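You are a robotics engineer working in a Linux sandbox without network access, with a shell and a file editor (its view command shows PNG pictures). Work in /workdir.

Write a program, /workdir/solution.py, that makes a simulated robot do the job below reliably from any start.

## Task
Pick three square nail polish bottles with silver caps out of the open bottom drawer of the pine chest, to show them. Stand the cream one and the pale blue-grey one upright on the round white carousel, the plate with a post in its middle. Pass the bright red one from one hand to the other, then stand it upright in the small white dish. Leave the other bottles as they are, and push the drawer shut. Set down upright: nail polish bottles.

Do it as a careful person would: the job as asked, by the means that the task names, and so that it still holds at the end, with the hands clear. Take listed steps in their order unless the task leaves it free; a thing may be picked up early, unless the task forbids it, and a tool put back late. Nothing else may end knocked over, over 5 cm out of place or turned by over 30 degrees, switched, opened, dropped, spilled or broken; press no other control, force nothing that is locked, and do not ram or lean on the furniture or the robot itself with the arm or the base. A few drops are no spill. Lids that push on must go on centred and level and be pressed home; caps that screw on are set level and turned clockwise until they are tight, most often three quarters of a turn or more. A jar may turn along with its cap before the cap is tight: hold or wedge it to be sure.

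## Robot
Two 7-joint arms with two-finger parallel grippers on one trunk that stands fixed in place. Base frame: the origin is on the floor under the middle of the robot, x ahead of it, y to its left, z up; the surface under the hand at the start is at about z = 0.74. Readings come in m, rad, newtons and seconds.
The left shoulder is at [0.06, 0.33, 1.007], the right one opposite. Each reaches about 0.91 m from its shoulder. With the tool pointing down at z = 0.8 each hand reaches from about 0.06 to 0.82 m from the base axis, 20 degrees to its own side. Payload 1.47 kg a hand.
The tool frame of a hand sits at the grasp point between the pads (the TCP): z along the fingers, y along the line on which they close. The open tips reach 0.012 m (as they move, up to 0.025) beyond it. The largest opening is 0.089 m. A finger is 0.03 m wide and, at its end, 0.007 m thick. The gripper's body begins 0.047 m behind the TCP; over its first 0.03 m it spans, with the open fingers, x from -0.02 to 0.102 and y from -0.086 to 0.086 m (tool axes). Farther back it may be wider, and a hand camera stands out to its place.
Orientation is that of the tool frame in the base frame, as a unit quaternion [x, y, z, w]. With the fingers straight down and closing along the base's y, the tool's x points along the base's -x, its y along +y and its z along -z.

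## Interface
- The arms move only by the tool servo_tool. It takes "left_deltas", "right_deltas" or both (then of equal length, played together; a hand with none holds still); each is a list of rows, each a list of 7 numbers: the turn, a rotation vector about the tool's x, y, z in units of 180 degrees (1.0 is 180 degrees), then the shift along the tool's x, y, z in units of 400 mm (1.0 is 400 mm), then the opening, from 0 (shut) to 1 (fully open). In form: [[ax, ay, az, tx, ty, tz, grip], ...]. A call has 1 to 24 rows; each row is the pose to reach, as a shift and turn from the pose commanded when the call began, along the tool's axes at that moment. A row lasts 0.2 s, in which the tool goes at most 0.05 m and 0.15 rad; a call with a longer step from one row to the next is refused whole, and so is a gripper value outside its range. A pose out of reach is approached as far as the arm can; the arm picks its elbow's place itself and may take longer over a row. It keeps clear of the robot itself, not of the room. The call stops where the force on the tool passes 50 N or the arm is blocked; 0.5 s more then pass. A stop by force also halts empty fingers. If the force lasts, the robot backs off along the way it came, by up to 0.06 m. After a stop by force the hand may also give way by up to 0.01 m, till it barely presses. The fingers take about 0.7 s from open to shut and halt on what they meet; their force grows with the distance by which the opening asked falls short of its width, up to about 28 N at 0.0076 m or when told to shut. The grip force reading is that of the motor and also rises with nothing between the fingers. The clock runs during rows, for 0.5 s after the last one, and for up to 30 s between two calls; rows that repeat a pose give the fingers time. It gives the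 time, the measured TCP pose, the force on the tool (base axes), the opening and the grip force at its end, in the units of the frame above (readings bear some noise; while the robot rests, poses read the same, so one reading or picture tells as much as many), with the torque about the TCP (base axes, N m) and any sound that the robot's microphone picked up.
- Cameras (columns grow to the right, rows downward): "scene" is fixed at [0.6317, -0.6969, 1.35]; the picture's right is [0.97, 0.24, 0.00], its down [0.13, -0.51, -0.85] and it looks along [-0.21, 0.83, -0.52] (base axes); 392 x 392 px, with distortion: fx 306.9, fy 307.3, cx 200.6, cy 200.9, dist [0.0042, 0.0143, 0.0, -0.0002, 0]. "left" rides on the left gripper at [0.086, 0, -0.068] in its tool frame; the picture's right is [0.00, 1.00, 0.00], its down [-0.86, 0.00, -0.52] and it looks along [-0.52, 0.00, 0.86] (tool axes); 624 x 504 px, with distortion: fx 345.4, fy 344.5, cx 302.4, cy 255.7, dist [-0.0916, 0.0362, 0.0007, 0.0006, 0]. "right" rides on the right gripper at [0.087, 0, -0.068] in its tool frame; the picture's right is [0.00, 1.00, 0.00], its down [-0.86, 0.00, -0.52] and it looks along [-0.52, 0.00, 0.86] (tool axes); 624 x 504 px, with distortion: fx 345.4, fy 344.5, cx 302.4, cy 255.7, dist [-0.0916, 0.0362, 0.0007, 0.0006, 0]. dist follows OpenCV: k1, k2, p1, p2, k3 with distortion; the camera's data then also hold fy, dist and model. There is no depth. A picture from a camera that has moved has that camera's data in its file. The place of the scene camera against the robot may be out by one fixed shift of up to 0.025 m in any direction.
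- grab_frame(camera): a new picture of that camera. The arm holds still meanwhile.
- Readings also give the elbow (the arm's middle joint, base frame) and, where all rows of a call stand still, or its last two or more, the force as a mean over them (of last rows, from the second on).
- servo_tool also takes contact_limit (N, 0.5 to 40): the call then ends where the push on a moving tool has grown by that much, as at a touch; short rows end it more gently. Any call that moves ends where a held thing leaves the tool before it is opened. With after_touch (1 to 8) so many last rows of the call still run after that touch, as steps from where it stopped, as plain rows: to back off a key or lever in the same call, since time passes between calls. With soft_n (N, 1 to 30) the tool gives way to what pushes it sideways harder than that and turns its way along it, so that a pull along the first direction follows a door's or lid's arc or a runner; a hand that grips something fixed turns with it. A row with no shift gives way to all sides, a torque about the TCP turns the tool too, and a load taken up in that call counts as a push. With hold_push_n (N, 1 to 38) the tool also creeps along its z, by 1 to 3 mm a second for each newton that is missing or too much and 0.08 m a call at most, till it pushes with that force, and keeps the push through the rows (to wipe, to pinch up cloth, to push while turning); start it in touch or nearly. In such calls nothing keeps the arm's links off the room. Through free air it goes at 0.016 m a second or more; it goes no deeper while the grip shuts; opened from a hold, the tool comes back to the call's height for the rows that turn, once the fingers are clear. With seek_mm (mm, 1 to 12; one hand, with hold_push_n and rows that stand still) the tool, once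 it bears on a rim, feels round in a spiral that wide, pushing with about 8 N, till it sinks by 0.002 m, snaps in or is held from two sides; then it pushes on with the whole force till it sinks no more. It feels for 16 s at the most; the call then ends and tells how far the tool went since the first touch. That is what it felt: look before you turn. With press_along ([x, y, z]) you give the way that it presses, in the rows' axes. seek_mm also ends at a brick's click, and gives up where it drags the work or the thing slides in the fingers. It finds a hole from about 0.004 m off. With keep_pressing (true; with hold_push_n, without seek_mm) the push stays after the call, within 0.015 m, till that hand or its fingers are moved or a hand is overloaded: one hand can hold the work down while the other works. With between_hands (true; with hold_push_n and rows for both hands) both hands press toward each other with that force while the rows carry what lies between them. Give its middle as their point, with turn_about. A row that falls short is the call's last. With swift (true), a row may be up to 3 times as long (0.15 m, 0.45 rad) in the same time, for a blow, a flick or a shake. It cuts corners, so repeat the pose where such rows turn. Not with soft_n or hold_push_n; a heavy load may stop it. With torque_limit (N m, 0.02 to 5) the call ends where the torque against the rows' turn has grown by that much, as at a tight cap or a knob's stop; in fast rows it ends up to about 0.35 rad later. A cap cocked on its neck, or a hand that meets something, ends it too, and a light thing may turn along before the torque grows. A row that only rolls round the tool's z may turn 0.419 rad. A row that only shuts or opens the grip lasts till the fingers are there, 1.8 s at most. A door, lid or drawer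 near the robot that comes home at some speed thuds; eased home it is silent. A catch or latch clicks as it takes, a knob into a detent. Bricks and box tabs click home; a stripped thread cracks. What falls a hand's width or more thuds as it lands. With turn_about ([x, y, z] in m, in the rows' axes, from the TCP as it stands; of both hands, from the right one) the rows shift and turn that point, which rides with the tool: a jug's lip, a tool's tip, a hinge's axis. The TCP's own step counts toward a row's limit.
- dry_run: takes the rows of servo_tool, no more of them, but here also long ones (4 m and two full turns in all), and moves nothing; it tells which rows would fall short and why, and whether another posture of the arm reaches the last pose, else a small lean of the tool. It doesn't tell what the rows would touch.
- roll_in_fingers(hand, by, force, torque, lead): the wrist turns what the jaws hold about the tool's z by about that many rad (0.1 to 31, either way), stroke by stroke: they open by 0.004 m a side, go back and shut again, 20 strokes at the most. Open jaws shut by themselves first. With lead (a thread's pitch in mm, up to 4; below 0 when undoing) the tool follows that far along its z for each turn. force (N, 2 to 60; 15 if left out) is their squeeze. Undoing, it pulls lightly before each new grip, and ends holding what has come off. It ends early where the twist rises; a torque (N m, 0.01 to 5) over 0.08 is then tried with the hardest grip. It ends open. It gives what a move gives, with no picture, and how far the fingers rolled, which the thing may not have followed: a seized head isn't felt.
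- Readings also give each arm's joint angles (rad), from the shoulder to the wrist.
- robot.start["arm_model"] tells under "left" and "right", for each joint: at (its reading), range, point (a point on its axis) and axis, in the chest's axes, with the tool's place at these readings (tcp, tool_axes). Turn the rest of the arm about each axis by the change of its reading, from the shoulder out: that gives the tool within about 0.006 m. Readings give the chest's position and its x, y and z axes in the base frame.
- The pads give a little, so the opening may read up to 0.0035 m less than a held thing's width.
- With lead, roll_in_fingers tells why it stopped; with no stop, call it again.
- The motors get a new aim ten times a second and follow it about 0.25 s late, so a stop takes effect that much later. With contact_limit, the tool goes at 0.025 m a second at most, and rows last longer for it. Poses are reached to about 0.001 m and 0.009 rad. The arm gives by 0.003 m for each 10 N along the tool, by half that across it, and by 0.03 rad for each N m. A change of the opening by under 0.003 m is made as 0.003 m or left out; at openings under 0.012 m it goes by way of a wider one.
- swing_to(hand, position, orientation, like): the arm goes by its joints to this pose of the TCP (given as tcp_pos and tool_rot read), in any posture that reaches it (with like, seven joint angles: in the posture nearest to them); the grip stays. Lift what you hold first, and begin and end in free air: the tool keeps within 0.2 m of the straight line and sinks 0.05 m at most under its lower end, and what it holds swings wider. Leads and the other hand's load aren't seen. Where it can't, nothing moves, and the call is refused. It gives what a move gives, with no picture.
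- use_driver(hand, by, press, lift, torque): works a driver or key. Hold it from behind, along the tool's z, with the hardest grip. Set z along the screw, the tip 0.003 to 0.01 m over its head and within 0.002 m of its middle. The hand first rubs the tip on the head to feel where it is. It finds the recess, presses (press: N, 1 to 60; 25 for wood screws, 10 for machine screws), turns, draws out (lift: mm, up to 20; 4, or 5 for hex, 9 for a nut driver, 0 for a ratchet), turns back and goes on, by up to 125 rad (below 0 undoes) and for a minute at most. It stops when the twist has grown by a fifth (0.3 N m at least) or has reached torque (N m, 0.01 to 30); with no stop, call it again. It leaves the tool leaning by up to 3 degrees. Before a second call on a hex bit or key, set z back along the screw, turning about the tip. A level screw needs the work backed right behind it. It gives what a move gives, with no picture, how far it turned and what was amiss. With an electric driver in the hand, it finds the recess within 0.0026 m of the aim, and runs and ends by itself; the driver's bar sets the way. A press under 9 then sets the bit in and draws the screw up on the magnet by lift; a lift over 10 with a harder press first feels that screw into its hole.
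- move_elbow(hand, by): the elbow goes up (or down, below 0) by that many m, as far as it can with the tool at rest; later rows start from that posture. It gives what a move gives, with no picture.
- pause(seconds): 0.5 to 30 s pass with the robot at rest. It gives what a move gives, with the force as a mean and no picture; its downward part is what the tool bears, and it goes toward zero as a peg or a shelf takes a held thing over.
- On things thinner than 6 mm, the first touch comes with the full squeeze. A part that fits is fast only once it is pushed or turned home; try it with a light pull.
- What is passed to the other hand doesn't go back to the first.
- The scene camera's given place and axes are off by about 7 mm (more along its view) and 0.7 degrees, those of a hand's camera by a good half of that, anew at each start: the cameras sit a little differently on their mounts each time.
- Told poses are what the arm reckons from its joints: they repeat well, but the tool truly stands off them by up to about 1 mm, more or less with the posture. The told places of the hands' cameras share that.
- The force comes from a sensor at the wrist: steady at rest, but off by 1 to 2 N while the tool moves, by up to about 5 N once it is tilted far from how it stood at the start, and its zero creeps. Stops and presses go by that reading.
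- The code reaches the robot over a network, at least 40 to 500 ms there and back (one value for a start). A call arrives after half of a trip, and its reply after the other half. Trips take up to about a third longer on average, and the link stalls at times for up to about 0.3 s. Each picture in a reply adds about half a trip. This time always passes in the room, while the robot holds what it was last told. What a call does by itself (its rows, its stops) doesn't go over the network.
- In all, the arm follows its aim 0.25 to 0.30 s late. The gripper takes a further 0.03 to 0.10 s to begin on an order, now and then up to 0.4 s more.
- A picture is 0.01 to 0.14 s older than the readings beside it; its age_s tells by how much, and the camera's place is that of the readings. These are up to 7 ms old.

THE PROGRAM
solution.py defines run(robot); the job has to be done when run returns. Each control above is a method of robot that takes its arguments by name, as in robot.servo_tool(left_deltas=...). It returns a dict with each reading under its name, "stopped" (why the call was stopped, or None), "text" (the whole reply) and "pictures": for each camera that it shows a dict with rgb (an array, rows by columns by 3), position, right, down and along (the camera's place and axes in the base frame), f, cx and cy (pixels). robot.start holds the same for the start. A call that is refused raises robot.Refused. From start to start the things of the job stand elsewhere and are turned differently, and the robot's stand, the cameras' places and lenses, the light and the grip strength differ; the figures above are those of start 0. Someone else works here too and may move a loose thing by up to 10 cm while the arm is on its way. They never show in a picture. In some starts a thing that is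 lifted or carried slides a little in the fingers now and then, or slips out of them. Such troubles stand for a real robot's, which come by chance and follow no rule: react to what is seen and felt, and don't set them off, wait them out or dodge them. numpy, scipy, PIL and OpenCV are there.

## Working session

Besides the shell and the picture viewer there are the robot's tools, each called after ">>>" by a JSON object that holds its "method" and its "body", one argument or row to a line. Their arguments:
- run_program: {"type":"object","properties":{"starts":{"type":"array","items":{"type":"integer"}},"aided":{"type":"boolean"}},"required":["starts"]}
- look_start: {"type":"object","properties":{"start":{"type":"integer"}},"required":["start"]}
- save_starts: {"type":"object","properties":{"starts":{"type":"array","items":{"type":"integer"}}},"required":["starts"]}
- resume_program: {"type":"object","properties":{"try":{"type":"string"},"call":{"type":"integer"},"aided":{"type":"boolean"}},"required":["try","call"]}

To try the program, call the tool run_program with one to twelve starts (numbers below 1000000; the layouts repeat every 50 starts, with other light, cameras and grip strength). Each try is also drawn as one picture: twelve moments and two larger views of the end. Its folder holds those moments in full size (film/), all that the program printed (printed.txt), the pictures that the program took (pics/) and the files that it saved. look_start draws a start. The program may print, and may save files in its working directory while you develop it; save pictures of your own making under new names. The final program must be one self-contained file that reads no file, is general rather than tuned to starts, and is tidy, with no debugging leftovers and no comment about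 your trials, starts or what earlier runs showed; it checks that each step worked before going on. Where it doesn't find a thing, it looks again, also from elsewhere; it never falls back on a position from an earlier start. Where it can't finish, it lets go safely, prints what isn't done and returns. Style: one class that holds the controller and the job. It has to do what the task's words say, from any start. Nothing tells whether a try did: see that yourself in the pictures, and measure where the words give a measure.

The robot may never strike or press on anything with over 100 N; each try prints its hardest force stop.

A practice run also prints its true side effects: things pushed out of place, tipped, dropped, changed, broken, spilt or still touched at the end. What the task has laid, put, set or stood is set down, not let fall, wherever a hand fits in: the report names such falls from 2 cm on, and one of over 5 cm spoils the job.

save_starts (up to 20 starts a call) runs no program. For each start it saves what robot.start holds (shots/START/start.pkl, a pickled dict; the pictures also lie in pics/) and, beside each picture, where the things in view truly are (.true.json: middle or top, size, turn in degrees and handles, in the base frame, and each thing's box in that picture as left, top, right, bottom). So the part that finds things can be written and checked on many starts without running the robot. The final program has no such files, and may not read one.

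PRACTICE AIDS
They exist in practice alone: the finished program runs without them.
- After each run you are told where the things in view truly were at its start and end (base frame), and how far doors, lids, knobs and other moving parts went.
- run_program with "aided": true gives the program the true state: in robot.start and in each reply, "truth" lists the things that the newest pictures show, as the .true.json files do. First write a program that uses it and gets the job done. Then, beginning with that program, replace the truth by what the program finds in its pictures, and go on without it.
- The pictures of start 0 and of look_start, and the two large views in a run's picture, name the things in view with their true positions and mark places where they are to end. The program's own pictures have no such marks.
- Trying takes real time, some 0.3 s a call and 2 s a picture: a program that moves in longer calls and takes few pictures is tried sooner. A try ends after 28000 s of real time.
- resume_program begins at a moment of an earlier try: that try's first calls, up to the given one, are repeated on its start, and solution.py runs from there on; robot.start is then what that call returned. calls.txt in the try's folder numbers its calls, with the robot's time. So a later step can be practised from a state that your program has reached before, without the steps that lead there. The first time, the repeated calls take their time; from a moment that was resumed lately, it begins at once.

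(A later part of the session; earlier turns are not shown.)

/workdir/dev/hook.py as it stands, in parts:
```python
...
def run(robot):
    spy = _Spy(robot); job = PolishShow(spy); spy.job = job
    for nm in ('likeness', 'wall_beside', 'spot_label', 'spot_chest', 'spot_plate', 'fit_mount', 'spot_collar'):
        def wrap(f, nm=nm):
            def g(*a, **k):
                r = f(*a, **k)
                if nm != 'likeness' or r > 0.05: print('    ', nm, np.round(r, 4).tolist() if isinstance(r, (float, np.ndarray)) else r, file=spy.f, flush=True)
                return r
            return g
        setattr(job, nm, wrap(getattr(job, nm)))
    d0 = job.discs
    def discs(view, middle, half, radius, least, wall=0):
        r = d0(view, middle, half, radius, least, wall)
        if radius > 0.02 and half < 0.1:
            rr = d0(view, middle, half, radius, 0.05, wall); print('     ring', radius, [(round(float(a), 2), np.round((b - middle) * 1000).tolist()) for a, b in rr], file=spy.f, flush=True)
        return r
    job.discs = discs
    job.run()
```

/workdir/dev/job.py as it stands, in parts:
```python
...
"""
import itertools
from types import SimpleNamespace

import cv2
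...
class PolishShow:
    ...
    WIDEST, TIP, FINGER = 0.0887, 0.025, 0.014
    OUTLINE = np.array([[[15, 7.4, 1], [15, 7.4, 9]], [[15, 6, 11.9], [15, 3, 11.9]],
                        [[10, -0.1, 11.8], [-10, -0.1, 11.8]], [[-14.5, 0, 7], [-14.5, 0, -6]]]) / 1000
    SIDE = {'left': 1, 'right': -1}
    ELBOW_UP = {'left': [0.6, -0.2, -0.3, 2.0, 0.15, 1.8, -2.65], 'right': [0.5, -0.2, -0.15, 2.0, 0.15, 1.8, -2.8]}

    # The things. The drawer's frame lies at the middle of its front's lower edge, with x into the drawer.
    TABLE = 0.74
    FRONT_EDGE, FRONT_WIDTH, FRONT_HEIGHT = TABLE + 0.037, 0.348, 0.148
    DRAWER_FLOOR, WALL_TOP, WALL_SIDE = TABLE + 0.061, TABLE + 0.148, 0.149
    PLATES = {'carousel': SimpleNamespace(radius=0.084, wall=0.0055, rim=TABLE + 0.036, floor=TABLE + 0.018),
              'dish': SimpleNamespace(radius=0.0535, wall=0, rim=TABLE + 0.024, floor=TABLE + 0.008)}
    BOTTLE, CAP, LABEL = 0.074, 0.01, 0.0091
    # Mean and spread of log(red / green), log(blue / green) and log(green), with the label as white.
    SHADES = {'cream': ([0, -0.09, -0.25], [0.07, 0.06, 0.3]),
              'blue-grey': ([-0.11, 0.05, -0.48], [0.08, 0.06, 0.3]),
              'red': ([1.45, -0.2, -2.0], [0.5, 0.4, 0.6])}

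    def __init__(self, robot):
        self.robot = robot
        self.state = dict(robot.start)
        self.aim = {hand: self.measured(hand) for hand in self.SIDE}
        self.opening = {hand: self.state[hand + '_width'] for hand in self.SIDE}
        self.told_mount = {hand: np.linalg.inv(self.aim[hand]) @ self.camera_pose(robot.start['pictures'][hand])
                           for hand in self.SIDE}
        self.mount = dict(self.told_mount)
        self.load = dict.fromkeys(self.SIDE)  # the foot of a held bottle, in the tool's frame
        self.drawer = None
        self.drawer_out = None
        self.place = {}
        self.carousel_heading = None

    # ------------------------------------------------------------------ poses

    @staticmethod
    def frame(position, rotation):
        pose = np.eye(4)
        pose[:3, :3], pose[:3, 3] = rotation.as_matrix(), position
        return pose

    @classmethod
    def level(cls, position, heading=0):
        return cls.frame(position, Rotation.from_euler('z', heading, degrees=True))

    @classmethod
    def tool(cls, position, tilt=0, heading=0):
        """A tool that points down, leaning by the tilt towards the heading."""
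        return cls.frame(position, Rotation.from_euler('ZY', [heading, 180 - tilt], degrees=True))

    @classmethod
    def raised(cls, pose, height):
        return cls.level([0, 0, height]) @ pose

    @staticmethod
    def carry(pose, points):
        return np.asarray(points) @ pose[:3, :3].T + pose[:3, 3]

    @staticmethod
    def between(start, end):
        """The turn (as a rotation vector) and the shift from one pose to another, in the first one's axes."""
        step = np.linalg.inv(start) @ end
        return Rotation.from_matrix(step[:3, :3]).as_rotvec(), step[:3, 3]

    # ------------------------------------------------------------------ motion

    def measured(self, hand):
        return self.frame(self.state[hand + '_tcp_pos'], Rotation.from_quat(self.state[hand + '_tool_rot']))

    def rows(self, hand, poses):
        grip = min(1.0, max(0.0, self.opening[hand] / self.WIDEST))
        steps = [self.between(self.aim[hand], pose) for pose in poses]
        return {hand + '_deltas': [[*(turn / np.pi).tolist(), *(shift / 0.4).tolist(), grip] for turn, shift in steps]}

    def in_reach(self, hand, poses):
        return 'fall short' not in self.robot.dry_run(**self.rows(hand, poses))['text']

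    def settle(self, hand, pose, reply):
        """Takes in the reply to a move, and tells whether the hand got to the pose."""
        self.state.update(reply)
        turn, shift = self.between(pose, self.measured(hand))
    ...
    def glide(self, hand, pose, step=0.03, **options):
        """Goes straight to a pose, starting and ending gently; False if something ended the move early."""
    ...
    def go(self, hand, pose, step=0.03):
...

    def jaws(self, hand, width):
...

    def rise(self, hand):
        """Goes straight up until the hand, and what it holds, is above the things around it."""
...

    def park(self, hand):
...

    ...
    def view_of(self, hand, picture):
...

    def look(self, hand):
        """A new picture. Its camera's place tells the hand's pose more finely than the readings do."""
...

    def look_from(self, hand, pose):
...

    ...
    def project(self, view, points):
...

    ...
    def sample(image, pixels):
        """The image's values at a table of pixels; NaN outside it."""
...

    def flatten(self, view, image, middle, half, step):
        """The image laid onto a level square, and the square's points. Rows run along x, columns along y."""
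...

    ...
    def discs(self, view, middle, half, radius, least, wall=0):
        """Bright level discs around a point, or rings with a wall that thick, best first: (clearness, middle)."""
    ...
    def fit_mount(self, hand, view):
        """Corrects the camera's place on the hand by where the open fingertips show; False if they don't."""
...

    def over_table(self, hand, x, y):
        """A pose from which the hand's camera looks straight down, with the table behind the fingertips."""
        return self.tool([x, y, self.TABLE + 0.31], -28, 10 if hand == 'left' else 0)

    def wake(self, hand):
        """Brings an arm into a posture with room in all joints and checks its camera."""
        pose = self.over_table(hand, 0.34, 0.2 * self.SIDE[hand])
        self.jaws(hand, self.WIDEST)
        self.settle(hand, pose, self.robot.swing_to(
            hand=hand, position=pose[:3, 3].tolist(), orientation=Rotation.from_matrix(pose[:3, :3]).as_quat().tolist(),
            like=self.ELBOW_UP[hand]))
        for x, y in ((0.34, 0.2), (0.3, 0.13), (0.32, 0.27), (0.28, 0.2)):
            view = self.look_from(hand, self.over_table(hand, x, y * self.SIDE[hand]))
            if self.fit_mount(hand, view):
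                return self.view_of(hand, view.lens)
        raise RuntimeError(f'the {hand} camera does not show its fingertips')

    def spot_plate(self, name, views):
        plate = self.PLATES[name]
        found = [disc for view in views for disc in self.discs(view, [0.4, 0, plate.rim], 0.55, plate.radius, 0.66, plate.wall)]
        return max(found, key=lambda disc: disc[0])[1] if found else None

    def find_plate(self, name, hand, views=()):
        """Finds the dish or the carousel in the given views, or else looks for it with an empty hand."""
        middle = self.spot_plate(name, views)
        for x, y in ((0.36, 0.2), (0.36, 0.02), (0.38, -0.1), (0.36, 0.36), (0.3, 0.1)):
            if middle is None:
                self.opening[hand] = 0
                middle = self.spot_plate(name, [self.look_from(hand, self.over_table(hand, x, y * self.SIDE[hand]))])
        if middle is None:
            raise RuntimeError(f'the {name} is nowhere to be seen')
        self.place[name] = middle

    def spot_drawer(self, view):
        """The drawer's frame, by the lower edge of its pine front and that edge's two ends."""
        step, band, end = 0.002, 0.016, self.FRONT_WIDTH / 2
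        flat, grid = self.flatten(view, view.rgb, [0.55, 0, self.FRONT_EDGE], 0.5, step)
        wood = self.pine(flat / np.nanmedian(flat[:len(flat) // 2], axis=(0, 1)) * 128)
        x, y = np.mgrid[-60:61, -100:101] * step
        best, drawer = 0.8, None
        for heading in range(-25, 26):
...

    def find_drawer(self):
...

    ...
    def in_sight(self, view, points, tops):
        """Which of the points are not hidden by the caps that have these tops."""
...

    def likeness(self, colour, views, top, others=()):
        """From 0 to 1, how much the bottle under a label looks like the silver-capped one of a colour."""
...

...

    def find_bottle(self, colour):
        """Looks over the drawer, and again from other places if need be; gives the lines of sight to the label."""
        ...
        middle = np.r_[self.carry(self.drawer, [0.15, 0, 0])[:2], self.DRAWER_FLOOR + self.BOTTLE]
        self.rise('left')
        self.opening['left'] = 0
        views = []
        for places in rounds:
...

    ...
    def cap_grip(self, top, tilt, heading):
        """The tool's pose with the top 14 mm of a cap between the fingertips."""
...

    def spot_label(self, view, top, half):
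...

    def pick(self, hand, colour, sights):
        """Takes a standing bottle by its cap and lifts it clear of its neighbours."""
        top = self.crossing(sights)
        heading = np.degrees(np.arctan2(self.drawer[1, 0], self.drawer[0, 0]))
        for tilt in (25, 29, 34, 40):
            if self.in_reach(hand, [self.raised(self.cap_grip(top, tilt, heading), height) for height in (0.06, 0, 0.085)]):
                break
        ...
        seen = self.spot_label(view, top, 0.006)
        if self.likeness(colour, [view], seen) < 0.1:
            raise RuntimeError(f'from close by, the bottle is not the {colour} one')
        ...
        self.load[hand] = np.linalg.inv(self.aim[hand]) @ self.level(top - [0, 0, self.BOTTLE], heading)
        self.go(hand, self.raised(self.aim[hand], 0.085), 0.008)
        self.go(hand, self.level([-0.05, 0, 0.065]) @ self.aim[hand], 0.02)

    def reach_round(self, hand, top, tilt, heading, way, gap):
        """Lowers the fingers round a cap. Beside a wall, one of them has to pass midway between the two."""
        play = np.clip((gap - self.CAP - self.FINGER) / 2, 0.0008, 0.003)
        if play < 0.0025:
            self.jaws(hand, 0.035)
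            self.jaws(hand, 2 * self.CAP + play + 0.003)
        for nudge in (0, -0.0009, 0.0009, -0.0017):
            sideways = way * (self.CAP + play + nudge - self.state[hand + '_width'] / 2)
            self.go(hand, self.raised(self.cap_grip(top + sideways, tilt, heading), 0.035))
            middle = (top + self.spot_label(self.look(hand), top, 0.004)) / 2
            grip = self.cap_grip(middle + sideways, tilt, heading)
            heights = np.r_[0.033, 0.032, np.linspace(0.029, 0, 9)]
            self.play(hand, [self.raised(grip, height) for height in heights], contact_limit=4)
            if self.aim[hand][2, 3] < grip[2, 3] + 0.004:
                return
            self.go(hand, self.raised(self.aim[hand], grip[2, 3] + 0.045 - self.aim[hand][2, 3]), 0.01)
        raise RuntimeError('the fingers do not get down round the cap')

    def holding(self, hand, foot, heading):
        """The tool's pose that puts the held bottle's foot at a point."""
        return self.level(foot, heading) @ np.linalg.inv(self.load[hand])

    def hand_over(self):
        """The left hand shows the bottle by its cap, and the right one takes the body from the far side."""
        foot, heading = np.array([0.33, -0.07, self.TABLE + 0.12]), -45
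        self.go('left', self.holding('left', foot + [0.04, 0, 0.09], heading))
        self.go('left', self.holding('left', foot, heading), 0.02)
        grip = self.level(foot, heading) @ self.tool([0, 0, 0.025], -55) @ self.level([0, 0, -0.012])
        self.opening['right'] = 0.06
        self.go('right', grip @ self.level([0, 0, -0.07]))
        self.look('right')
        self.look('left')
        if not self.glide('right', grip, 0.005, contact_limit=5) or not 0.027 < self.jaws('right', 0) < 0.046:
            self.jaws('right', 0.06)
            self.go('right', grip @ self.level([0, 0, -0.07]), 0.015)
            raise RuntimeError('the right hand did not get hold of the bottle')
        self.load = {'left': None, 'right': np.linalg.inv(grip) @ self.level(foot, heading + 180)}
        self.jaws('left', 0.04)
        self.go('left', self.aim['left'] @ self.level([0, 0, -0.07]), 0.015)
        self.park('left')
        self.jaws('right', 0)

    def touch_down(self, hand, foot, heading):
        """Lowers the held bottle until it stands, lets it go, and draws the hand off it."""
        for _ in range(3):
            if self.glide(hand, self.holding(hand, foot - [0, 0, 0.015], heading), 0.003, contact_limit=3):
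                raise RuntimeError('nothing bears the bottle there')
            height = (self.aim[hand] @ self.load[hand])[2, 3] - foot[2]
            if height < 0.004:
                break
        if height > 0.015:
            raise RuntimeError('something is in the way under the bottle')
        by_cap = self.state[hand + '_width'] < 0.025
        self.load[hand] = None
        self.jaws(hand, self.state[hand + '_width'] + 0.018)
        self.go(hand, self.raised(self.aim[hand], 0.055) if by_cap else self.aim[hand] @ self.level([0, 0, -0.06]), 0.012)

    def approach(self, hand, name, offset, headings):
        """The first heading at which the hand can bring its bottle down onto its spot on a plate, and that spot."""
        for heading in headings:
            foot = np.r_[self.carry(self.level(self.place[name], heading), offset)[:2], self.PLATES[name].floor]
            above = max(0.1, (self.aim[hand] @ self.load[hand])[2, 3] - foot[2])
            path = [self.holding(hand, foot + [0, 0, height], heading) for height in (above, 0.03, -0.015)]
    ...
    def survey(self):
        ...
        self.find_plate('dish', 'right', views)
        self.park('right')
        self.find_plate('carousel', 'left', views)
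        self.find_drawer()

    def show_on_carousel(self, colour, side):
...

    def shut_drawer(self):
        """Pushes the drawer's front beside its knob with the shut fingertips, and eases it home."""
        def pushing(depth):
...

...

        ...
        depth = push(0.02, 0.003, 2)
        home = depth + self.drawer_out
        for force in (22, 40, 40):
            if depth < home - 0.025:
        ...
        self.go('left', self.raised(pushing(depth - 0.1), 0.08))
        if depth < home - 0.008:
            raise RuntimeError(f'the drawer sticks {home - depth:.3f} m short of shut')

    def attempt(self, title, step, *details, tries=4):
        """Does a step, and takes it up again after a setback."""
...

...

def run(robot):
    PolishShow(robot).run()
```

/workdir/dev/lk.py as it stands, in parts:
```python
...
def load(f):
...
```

```bash
cd /workdir/dev; cp job.py job_v1.py; python3 - <<'E'
s=open('job.py').read()
def rep(a,b,n=1):
    global s
    assert s.count(a)==n,(a,s.count(a)); s=s.replace(a,b)
def between(a,b,new):
    global s
    i=s.index(a); k=s.index(b,i); s=s[:i]+new+s[k:]

between("    # Mean and spread of log(red","    def __init__",'''    # Mean and spread of a polish's redness, blueness and brightness (see shade), with the cap's label as white.
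    SHADES = {'cream': ([0, -0.085, -0.25], [0.07, 0.06, 0.3]),
              'blue-grey': ([-0.11, 0.045, -0.43], [0.08, 0.06, 0.3]),
              'red': ([0.91, -0.05, -0.45], [0.12, 0.1, 0.35])}

''')
between("        self.load = dict.fromkeys","    # ------------------------------------------------------------------ poses",'''        self.load = dict.fromkeys(self.SIDE)  # the pose of a held bottle's foot, in the tool's frame
        self.drawer = None
        self.drawer_out = None
        self.place = {}  # the middles of the plates' rims
        self.goal = {}  # for each bottle that has been brought to a surface: its foot there, and the hand's heading

''')
between("    def over_table(","    def spot_plate(",'''    def over_table(self, hand, x, y):
        """A pose on the hand's own side from which its camera looks straight down at the table."""
        place = np.array([x, y * self.SIDE[hand], self.TABLE + 0.31])
        return self.tool(place, -28, self.bearing(hand, place) + (35 if hand == 'left' else -25))

    def wake(self, hand):
        """Brings an arm into a posture with room in all joints and checks its camera."""
        pose = self.over_table(hand, 0.34, 0.2)
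        self.jaws(hand, self.WIDEST)
        for _ in range(2):
            try:
                self.settle(hand, pose, self.robot.swing_to(
                    hand=hand, position=pose[:3, 3].tolist(), like=self.ELBOW_UP[hand],
                    orientation=Rotation.from_matrix(pose[:3, :3]).as_quat().tolist()))
                break
            except self.robot.Refused:
                self.glide(hand, pose)
        for x, y in ((0.34, 0.2), (0.3, 0.13), (0.32, 0.27), (0.28, 0.2)):
            view = self.look_from(hand, self.over_table(hand, x, y))
            if self.fit_mount(hand, view):
                return self.view_of(hand, view.lens)
        raise RuntimeError(f'the {hand} camera does not show its fingertips')

''')
between("    def find_plate(","    def spot_drawer(",'''    def find_plate(self, name, hand, views=()):
        """Finds the dish or the carousel in the given views, or else looks for it over the table."""
        middle = self.spot_plate(name, views)
        for x, y in ((0.36, 0.2), (0.36, 0.03), (0.44, 0.14), (0.36, 0.36), (0.28, 0.1), (0.26, 0.26)):
            if middle is None:
                self.opening[hand] = 0
                middle = self.spot_plate(name, [self.look_from(hand, self.over_table(hand, x, y))])
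        if middle is None:
            raise RuntimeError(f'the {name} is nowhere to be seen')
        self.place[name] = middle

    def still_there(self, name, view):
        plate = self.PLATES[name]
        return bool(self.discs(view, self.place[name], 0.009, plate.radius, 0.33, plate.wall))

''')
rep('''    def rows(self, hand, poses):''','''    def bearing(self, hand, point):
        """The heading from the hand's shoulder to a point."""
        return np.degrees(np.arctan2(point[1] - 0.33 * self.SIDE[hand], point[0] - 0.06))

    def rows(self, hand, poses):''')
between("    def likeness(","    def find_bottle(",'''    @staticmethod
    def shade(logs):
        """Redness, blueness and brightness, from the logarithms of colours."""
        red, green, blue = np.moveaxis(logs, -1, 0)
        bright = np.maximum(red, green)
        return np.stack([np.tanh(red - green), np.exp(blue - bright) - np.exp(green - bright), bright], -1)

    def likeness(self, colour, views, top, others=()):
        """From 0 to 1, how much the bottle under a label looks like the silver-capped one of a colour."""
        votes, streaks, collars = [], [], []
        for view in views:
            white = np.percentile(self.flatten(view, view.rgb, top, 0.005, 0.001)[0], 75, axis=(0, 1))
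            bands = (self.band(view, top, self.CAP, np.linspace(0.008, 0.024, 5), 1.0),
                     self.band(view, top, self.CAP, np.linspace(0.028, 0.036, 9), 0.6),
                     self.band(view, top, 0.0112, np.linspace(0.038, 0.042, 5), 0.9))
            cap, collar, shoulder = (np.log((self.sample(view.rgb, self.project(view, band)) + 2) / (white + 2))
                                     for band in bands)
            if not white.min() > 45 or np.isnan(shoulder).any():
                continue
            streaks.append(np.median(np.abs(np.diff(cap, 2, axis=1)).max(2).mean(1)))
            collars.append(np.median(collar.mean(2), axis=1).min())
            shade, clear = self.shade(shoulder), self.in_sight(view, bands[2], others)
            votes.append([np.mean(clear * np.exp(-0.5 * (((shade - mean) / spread) ** 2).sum(-1)))
                          for mean, spread in self.SHADES.values()])
        if not votes or np.median(streaks) < 0.16 or min(collars) > -1.7:  # no mirror cap over a black collar
            return 0
        best = dict(zip(self.SHADES, np.max(votes, 0)))
        return best[colour] if best[colour] == max(best.values()) else 0

    def spot_collar(self, view, foot, shifts):
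        """By its black collar: the one of these shifts from a foot at which a bottle stands upright, or None."""
        top, shifts = foot + [0, 0, self.BOTTLE], shifts.reshape(3, -1).T
        bands = (self.band(view, top, self.CAP, [depth], 0.7) + shifts[:, None] for depth in (0.026, 0.031, 0.037))
        cap, collar, shoulder = (self.sample(view.grey, self.project(view, band)) for band in bands)
        contrast = np.nan_to_num(np.percentile(np.minimum(cap, shoulder) - collar, 30, axis=1))
        return shifts[contrast.argmax()] if contrast.max() > 0.4 else None

''')
rep("> 0.18:","> 0.28:")
rep("seen) < 0.1:","seen) < 0.18:")
rep("for tilt in (25, 29, 34, 40):","for tilt in (25, 28, 31):")
rep("for height in (0.06, 0, 0.085)]","for height in (0.06, -0.006, 0.085)]")
rep('''    def pick(self, hand, colour, sights):
        """Takes a standing bottle by its cap and lifts it clear of its neighbours."""
''','''    def pick(self, hand, colour, sights):
        """Takes a standing bottle by its cap and lifts it out from among its neighbours."""
''')
rep('''        self.go(hand, self.raised(self.aim[hand], 0.085), 0.008)
''','''        self.go(hand, self.raised(self.aim[hand], 0.09), 0.008)
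''')
between("    def reach_round(","    def holding(",'''    def reach_round(self, hand, top, tilt, heading, way, gap):
        """Lowers the fingers round a cap. Beside a wall, one passes midway between the two, and less far down."""
        play = np.clip((gap - self.CAP - self.FINGER) / 2, 0.0008, 0.003)
        tight = play < 0.0025
        if tight:
            self.jaws(hand, 0.035)
            self.jaws(hand, 2 * self.CAP + play + 0.003)
        for nudge in (0, -0.0009, 0.0009, -0.0017):
            sideways = way * (self.CAP + play + nudge - self.state[hand + '_width'] / 2)
            self.go(hand, self.raised(self.cap_grip(top + sideways, tilt, heading), 0.035))
            middle = (top + self.spot_label(self.look(hand), top, 0.004)) / 2
            grip = self.cap_grip(middle + sideways, tilt, heading)
            heights = np.r_[0.033, 0.032, np.linspace(0.029, 0 if tight else -0.006, 10)]
            self.play(hand, [self.raised(grip, height) for height in heights], contact_limit=4)
            if self.aim[hand][2, 3] < grip[2, 3] + 0.004:
                return
            self.go(hand, self.raised(self.aim[hand], grip[2, 3] + 0.045 - self.aim[hand][2, 3]), 0.01)
        raise RuntimeError('the fingers do not get down round the cap')

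''')
between("    def hand_over(","    def shut_drawer(",'''    def hand_over(self):
        """The left hand holds the bottle out by its cap, and the right one takes the body from the far side."""
        foot, heading = np.array([0.33, -0.07, self.TABLE + 0.12]), -45
        self.go('left', self.holding('left', foot + [0.04, 0, 0.09], heading))
        self.go('left', self.holding('left', foot, heading), 0.02)
        slide = self.spot_collar(self.look('left'), foot, np.mgrid[0:1, 0:1, -25:4] / 1000)
        if slide is not None:
            foot += slide
        grip = self.level(foot, heading) @ self.tool([0, 0, 0.026], -55) @ self.level([0, 0, -0.012])
        ready = grip @ self.level([0, 0, -0.07])
        self.opening['right'] = 0.06
        self.go('right', ready)
        if not self.glide('right', grip, 0.005, contact_limit=5) or not 0.027 < self.jaws('right', 0) < 0.046:
            self.jaws('right', 0.06)
            self.go('right', ready, 0.015)
            self.park('right')
            raise RuntimeError('the right hand did not get hold of the bottle')
        self.load = {'left': None, 'right': np.linalg.inv(grip) @ self.level(foot, heading + 180)}
        self.jaws('left', 0.04)
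        self.go('left', self.aim['left'] @ self.level([0, 0, -0.07]), 0.015)
        self.park('left')

    def approach(self, hand, middle, offset, headings):
        """A spot beside a middle, and the first of the headings at which the hand can stand its bottle there."""
        for heading in headings:
            foot = self.carry(self.level(middle, heading), offset)
            if self.in_reach(hand, [self.holding(hand, foot + [0, 0, height], heading) for height in (0.12, 0.03, -0.015)]):
                return foot, heading
        raise RuntimeError(f'the {hand} hand cannot reach {np.round(middle, 3)}')

    def hover(self, hand, foot, heading, height):
        """Carries the held bottle level to above a spot, and down to a height over it."""
        now = (self.aim[hand] @ self.load[hand])[:3, 3] - foot
        if np.hypot(*now[:2]) > 0.01 and now[2] > height + 0.02:
            self.go(hand, self.holding(hand, foot + [0, 0, now[2]], heading), 0.025)
        self.go(hand, self.holding(hand, foot + [0, 0, height], heading), 0.02)

    def touch_down(self, hand, foot, heading):
        """Lowers the held bottle until it stands, lets it go, and draws the hand off it."""
        for _ in range(3):
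            if self.glide(hand, self.holding(hand, foot - [0, 0, 0.015], heading), 0.003, contact_limit=3):
                raise RuntimeError('nothing bears the bottle there')
            height = (self.aim[hand] @ self.load[hand])[2, 3] - foot[2]
            if height < 0.004:
                break
        if height > 0.024:  # more than it can have slid in the fingers
            raise RuntimeError('something is in the way under the bottle')
        by_cap = self.state[hand + '_width'] < 0.025
        self.load[hand] = None
        self.jaws(hand, self.state[hand + '_width'] + 0.018)
        self.go(hand, self.raised(self.aim[hand], 0.06) if by_cap else self.aim[hand] @ self.level([0, 0, -0.06]), 0.012)

    def headings(self, name):
        """The headings for setting a bottle on a plate, best first."""
        if name == 'carousel':  # a second bottle goes across the post from the first
            if not self.goal:
                return [60, 45, 75, 30, 90, 15]
            return [next(iter(self.goal.values()))[1] + turn for turn in (0, 8, -8, 15, -15)]
        dish = self.place[name]
        outline = [[-0.04, -0.075, 0], [-0.12, -0.055, 0], [-0.25, -0.05, 0]]

        def cost(heading):  # easy for the arm, with the hand's outline clear of the drawer's front
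            depth = self.carry(np.linalg.inv(self.drawer) @ self.level(dish, heading), outline)[:, 0].max()
            return abs(heading - self.bearing('right', dish) - 60) + 3000 * max(0, depth + 0.05)
        return sorted(range(20, 150, 10), key=cost)

    def bring(self, hand, name, offset):
        """Carries the held bottle to just above its spot on a plate, following the plate if that has been moved."""
        for _ in range(3):
            middle = np.r_[self.place[name][:2], self.PLATES[name].floor]
            foot, heading = self.approach(hand, middle, offset, self.headings(name))
            self.hover(hand, foot, heading, 0.12)
            if name == 'dish' or self.still_there(name, self.look(hand)):  # from up here the hand hides the dish
                self.hover(hand, foot, heading, 0.03)
                if self.still_there(name, self.look(hand)):
                    return foot, heading
            self.rise(hand)
            self.find_plate(name, hand)
        raise RuntimeError(f'the {name} does not stay where it is seen')

    def put_aside(self, hand):
        """Stands a bottle that cannot be brought to its place on a clear spot of the table."""
        taken = np.array([*self.place.values(), *(foot for foot, _ in self.goal.values())])[:, :2]
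        spots = [np.array([0.3, y * self.SIDE[hand], self.TABLE]) for y in np.arange(-0.08, 0.4, 0.02)]
        middle = max(spots, key=lambda spot: np.linalg.norm(taken - spot[:2], axis=1).min())
        self.rise(hand)
        easy = self.bearing(hand, middle) + 65
        foot, heading = self.approach(hand, middle, [0, 0, 0], easy + np.array([0, 15, -15, 30, -30]))
        self.hover(hand, foot, heading, 0.03)
        self.touch_down(hand, foot, heading)
        self.place[f'bottle {len(self.place)}'] = foot
        self.park(hand)

    # ------------------------------------------------------------------ the job

    def survey(self):
        views = [self.wake(hand) for hand in ('right', 'left')]
        self.find_plate('dish', 'right', views)
        self.park('right')
        self.find_plate('carousel', 'left', views)
        self.find_drawer()

    def show(self, colour, hand, name, offset):
        """Takes a bottle from wherever it has got to so far onto its plate, and sees that it stands there."""
        if colour not in self.goal and all(load is None for load in self.load.values()):
            self.pick('left', colour, self.find_bottle(colour))
        if self.load['left'] is not None:
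            self.rise('left')
            if hand == 'right':
                self.hand_over()
        if self.load[hand] is not None:
            self.goal[colour] = self.bring(hand, name, offset)
            self.touch_down(hand, *self.goal[colour])
        view = self.look(hand)
        standing = self.spot_collar(view, self.goal[colour][0], np.mgrid[-20:21, -20:21, 0:1] / 1000) is not None
        if not (standing and self.still_there(name, view)):
            self.glide(hand, self.aim[hand] @ self.level([0, 0, -0.025]), 0.012)
            raise RuntimeError(f'the bottle is not seen standing on the {name}')
        self.rise(hand)

''')
rep('''        self.rise('left')
        self.opening['left'] = 0
        self.go('left', self.raised(pushing(-0.04), 0.12))''','''        self.park('right')
        self.rise('left')
        self.opening['left'] = 0
        self.go('left', self.raised(pushing(-0.04), 0.12))''')
rep("home = depth + self.drawer_out","home = depth + (self.drawer_out or self.LONGEST_RUN)")
rep("        for force in (22, 40, 40):","        for force in (22, 32, 40):")
rep("        if depth < home - 0.008:\n            raise","        if self.drawer_out and depth < home - 0.008:\n            raise")
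rep("    FRONT_EDGE, FRONT_WIDTH, FRONT_HEIGHT = TABLE + 0.037, 0.348, 0.148\n","    FRONT_EDGE, FRONT_WIDTH, FRONT_HEIGHT, LONGEST_RUN = TABLE + 0.037, 0.348, 0.148, 0.3\n")
between("    def attempt(","def run(robot)",'''    def attempt(self, title, step, *details, tries=2):
        """Does a step, and takes it up again after a setback."""
        for _ in range(tries):
            try:
                step(*details)
                return True
            except (RuntimeError, ValueError, self.robot.Refused) as trouble:
                print(f'Setback ({title}): {trouble}')
        print(f'Not done: {title}')
        return False

    def empty_hands(self):
        """Tells whether both hands are free, after setting down what they still hold."""
        for hand in self.SIDE:
            if self.load[hand] is not None:
                self.attempt(f'set down what the {hand} hand holds', self.put_aside, hand)
        return all(load is None for load in self.load.values())

    def run(self):
        steps = (('stand the cream bottle on the carousel', self.show, 'cream', 'left', 'carousel', [-0.028, 0.038, 0]),
                 ('stand the blue-grey bottle on the carousel', self.show, 'blue-grey', 'left', 'carousel', [-0.028, -0.038, 0]),
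                 ('pass the red bottle on and stand it in the dish', self.show, 'red', 'right', 'dish', [0, 0, 0]),
                 ('shut the drawer', self.shut_drawer))
        able = self.attempt('find the drawer, the carousel and the dish', self.survey)
        for title, step, *details in steps:
            if able:
                self.attempt(title, step, *details, tries=5 if details else 1)
                able = self.empty_hands()
            else:
                print(f'Not done: {title}')
        for hand in self.SIDE:
            self.attempt(f'take the {hand} hand clear', self.park, hand)


''')
open('job.py','w').write(s)
E
python3 -m pyflakes job.py 2>&1 | head; awk 'length>125' job.py | wc -l; wc -l job.py
```

```text
python3.13: No module named pyflakes
6
716 job.py
```

```bash
cd /workdir/dev; python3 - <<'E'
s=open('job.py').read()
def rep(a,b,n=1):
    global s
    assert s.count(a)==n,(a,s.count(a)); s=s.replace(a,b)
def between(a,b,new):
    global s
    i=s.index(a); k=s.index(b,i); s=s[:i]+new+s[k:]
rep("import itertools\n","import itertools\nfrom functools import partial\n")
rep('''        self.goal = {}  # for each bottle that has been brought to a surface: its foot there, and the hand's heading
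''','''        self.goal = {}  # by colour, once a bottle is over its plate: where its foot belongs, and the hand's heading
        self.aside = []  # spots on the table where bottles had to be left
''')
between("    def bring(","    # ------------------------------------------------------------------ the job",'''    def bring(self, colour, hand, name, offset):
        """Carries the held bottle to just above its spot on a plate, following the plate if that has been moved."""
        for _ in range(3):
            middle = np.r_[self.place[name][:2], self.PLATES[name].floor]
            goal = self.approach(hand, middle, offset, self.headings(name))
            self.hover(hand, *goal, 0.12)
            self.goal[colour] = goal
            if name == 'dish' or self.still_there(name, self.look(hand)):  # from up here the hand hides the dish
                self.hover(hand, *goal, 0.03)
                if self.still_there(name, self.look(hand)):
                    return
            self.rise(hand)
            self.find_plate(name, hand)
        raise RuntimeError(f'the {name} does not stay where it is seen')

    def put_aside(self, hand):
        """Stands a bottle that cannot be brought to its place on a clear spot of the table."""
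        taken = np.array([*self.place.values(), *self.aside])
        spots = [np.array([0.3, y * self.SIDE[hand], self.TABLE]) for y in np.arange(-0.08, 0.4, 0.02)]
        spot = max(spots, key=lambda spot: np.linalg.norm(taken - spot, axis=1).min())
        self.rise(hand)
        goal = self.approach(hand, spot, [0, 0, 0], self.bearing(hand, spot) + np.array([65, 80, 50, 95, 35]))
        self.hover(hand, *goal, 0.03)
        self.touch_down(hand, *goal)
        self.aside.append(spot)
        self.park(hand)

''')
rep("            self.goal[colour] = self.bring(hand, name, offset)\n","            self.bring(colour, hand, name, offset)\n")
rep("home = depth + (self.drawer_out","home = (depth if depth < 0.015 else 0) + (self.drawer_out")
between("    def attempt(","def run(robot)",'''    def attempt(self, title, step):
        """Does a step, and takes it up again after a setback."""
        for _ in range(5):
            try:
                step()
                return True
            except (RuntimeError, ValueError, self.robot.Refused) as trouble:
                print(f'Setback ({title}): {trouble}')
        print(f'Not done: {title}')
        return False

    def free_hands(self):
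        """Sets down what the hands still hold, and tells whether both are free."""
        for hand in self.SIDE:
            if self.load[hand] is not None:
                self.attempt(f'set down what the {hand} hand holds', partial(self.put_aside, hand))
        return all(load is None for load in self.load.values())

    def run(self):
        steps = {
            'stand the cream bottle on the carousel': partial(self.show, 'cream', 'left', 'carousel', [-0.028, 0.038, 0]),
            'stand the blue-grey bottle on it too': partial(self.show, 'blue-grey', 'left', 'carousel', [-0.028, -0.038, 0]),
            'pass the red bottle on and stand it in the dish': partial(self.show, 'red', 'right', 'dish', [0, 0, 0]),
            'shut the drawer': self.shut_drawer}
        able = self.attempt('find the drawer, the carousel and the dish', self.survey)
        for title, step in steps.items():
            if able:
                self.attempt(title, step)
                able = self.free_hands()
            else:
                print(f'Not done: {title}')
        for hand in self.SIDE:
            self.attempt(f'take the {hand} hand clear', partial(self.park, hand))


''')
rep('''        self.aside.append(spot)
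        self.park(hand)
''','''        self.aside.append(spot)
        self.rise(hand)
''')
open('job.py','w').write(s)

h=open('hook.py').read()
h=h.replace("    job.run()","""    FAULT(job, spy)
    job.run()
def FAULT(job, spy): pass""")
open('hook.py','w').write(h)
E
cat > fault.py <<'E'
def FAULT(job, spy):
    dish = [t for t in spy.start['truth'] if t['name'] == 'trinket dish'][0]['centre']
    key = {(352, -157): 'dish+', (344, 52): 'dish-', (335, 29): 'car', (342, -75): 'aside', (342, -138): 'drop', (339, -314): 'dishy'}.get((round(dish[0] * 1000), round(dish[1] * 1000)))
    print('fault', key, file=spy.f, flush=True)
    s0 = job.survey
    def survey():
        s0()
        if key == 'dish+': job.place['dish'] = job.place['dish'] + [0.06, -0.07, 0]
        if key == 'dish-': job.place['dish'] = job.place['dish'] + [-0.01, -0.02, 0]
        if key == 'dishy': job.place['dish'] = job.place['dish'] + [-0.03, 0.09, 0]
        if key == 'car': job.place['carousel'] = job.place['carousel'] + [0.02, 0.05, 0]
    job.survey = survey
    if key == 'aside':
        b0 = job.bring
        def bring(colour, *a):
            if colour != 'blue-grey': raise RuntimeError('injected')
            b0(colour, *a)
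        job.bring = bring
    if key == 'drop':
        g0 = job.go; n = {}
        def go(hand, pose, step=0.03):
            if step == 0.008 and job.load['left'] is not None and n.setdefault(len(job.goal), 0) < 2:
                n[len(job.goal)] += 1
                g0(hand, job.raised(job.aim[hand], 0.015 * n[len(job.goal)] + 0.015), step); job.load[hand] = None; job.jaws(hand, 0.0235)
                raise RuntimeError('injected drop')
            g0(hand, pose, step)
        job.go = go
E
cat job.py hook.py fault.py > ../solution.py; python3 -c "import ast;ast.parse(open('../solution.py').read())"; grep -h "push/shut" ../runs/01*/log.txt | grep -v TOUCH | grep -o "F \[-[0-9.]*" | cut -c5- | sort -n | awk '{a[NR]=$1} END{print a[1],a[int(NR/2)],a[NR]}'
```

```text
9.4 11.4 14.9
```

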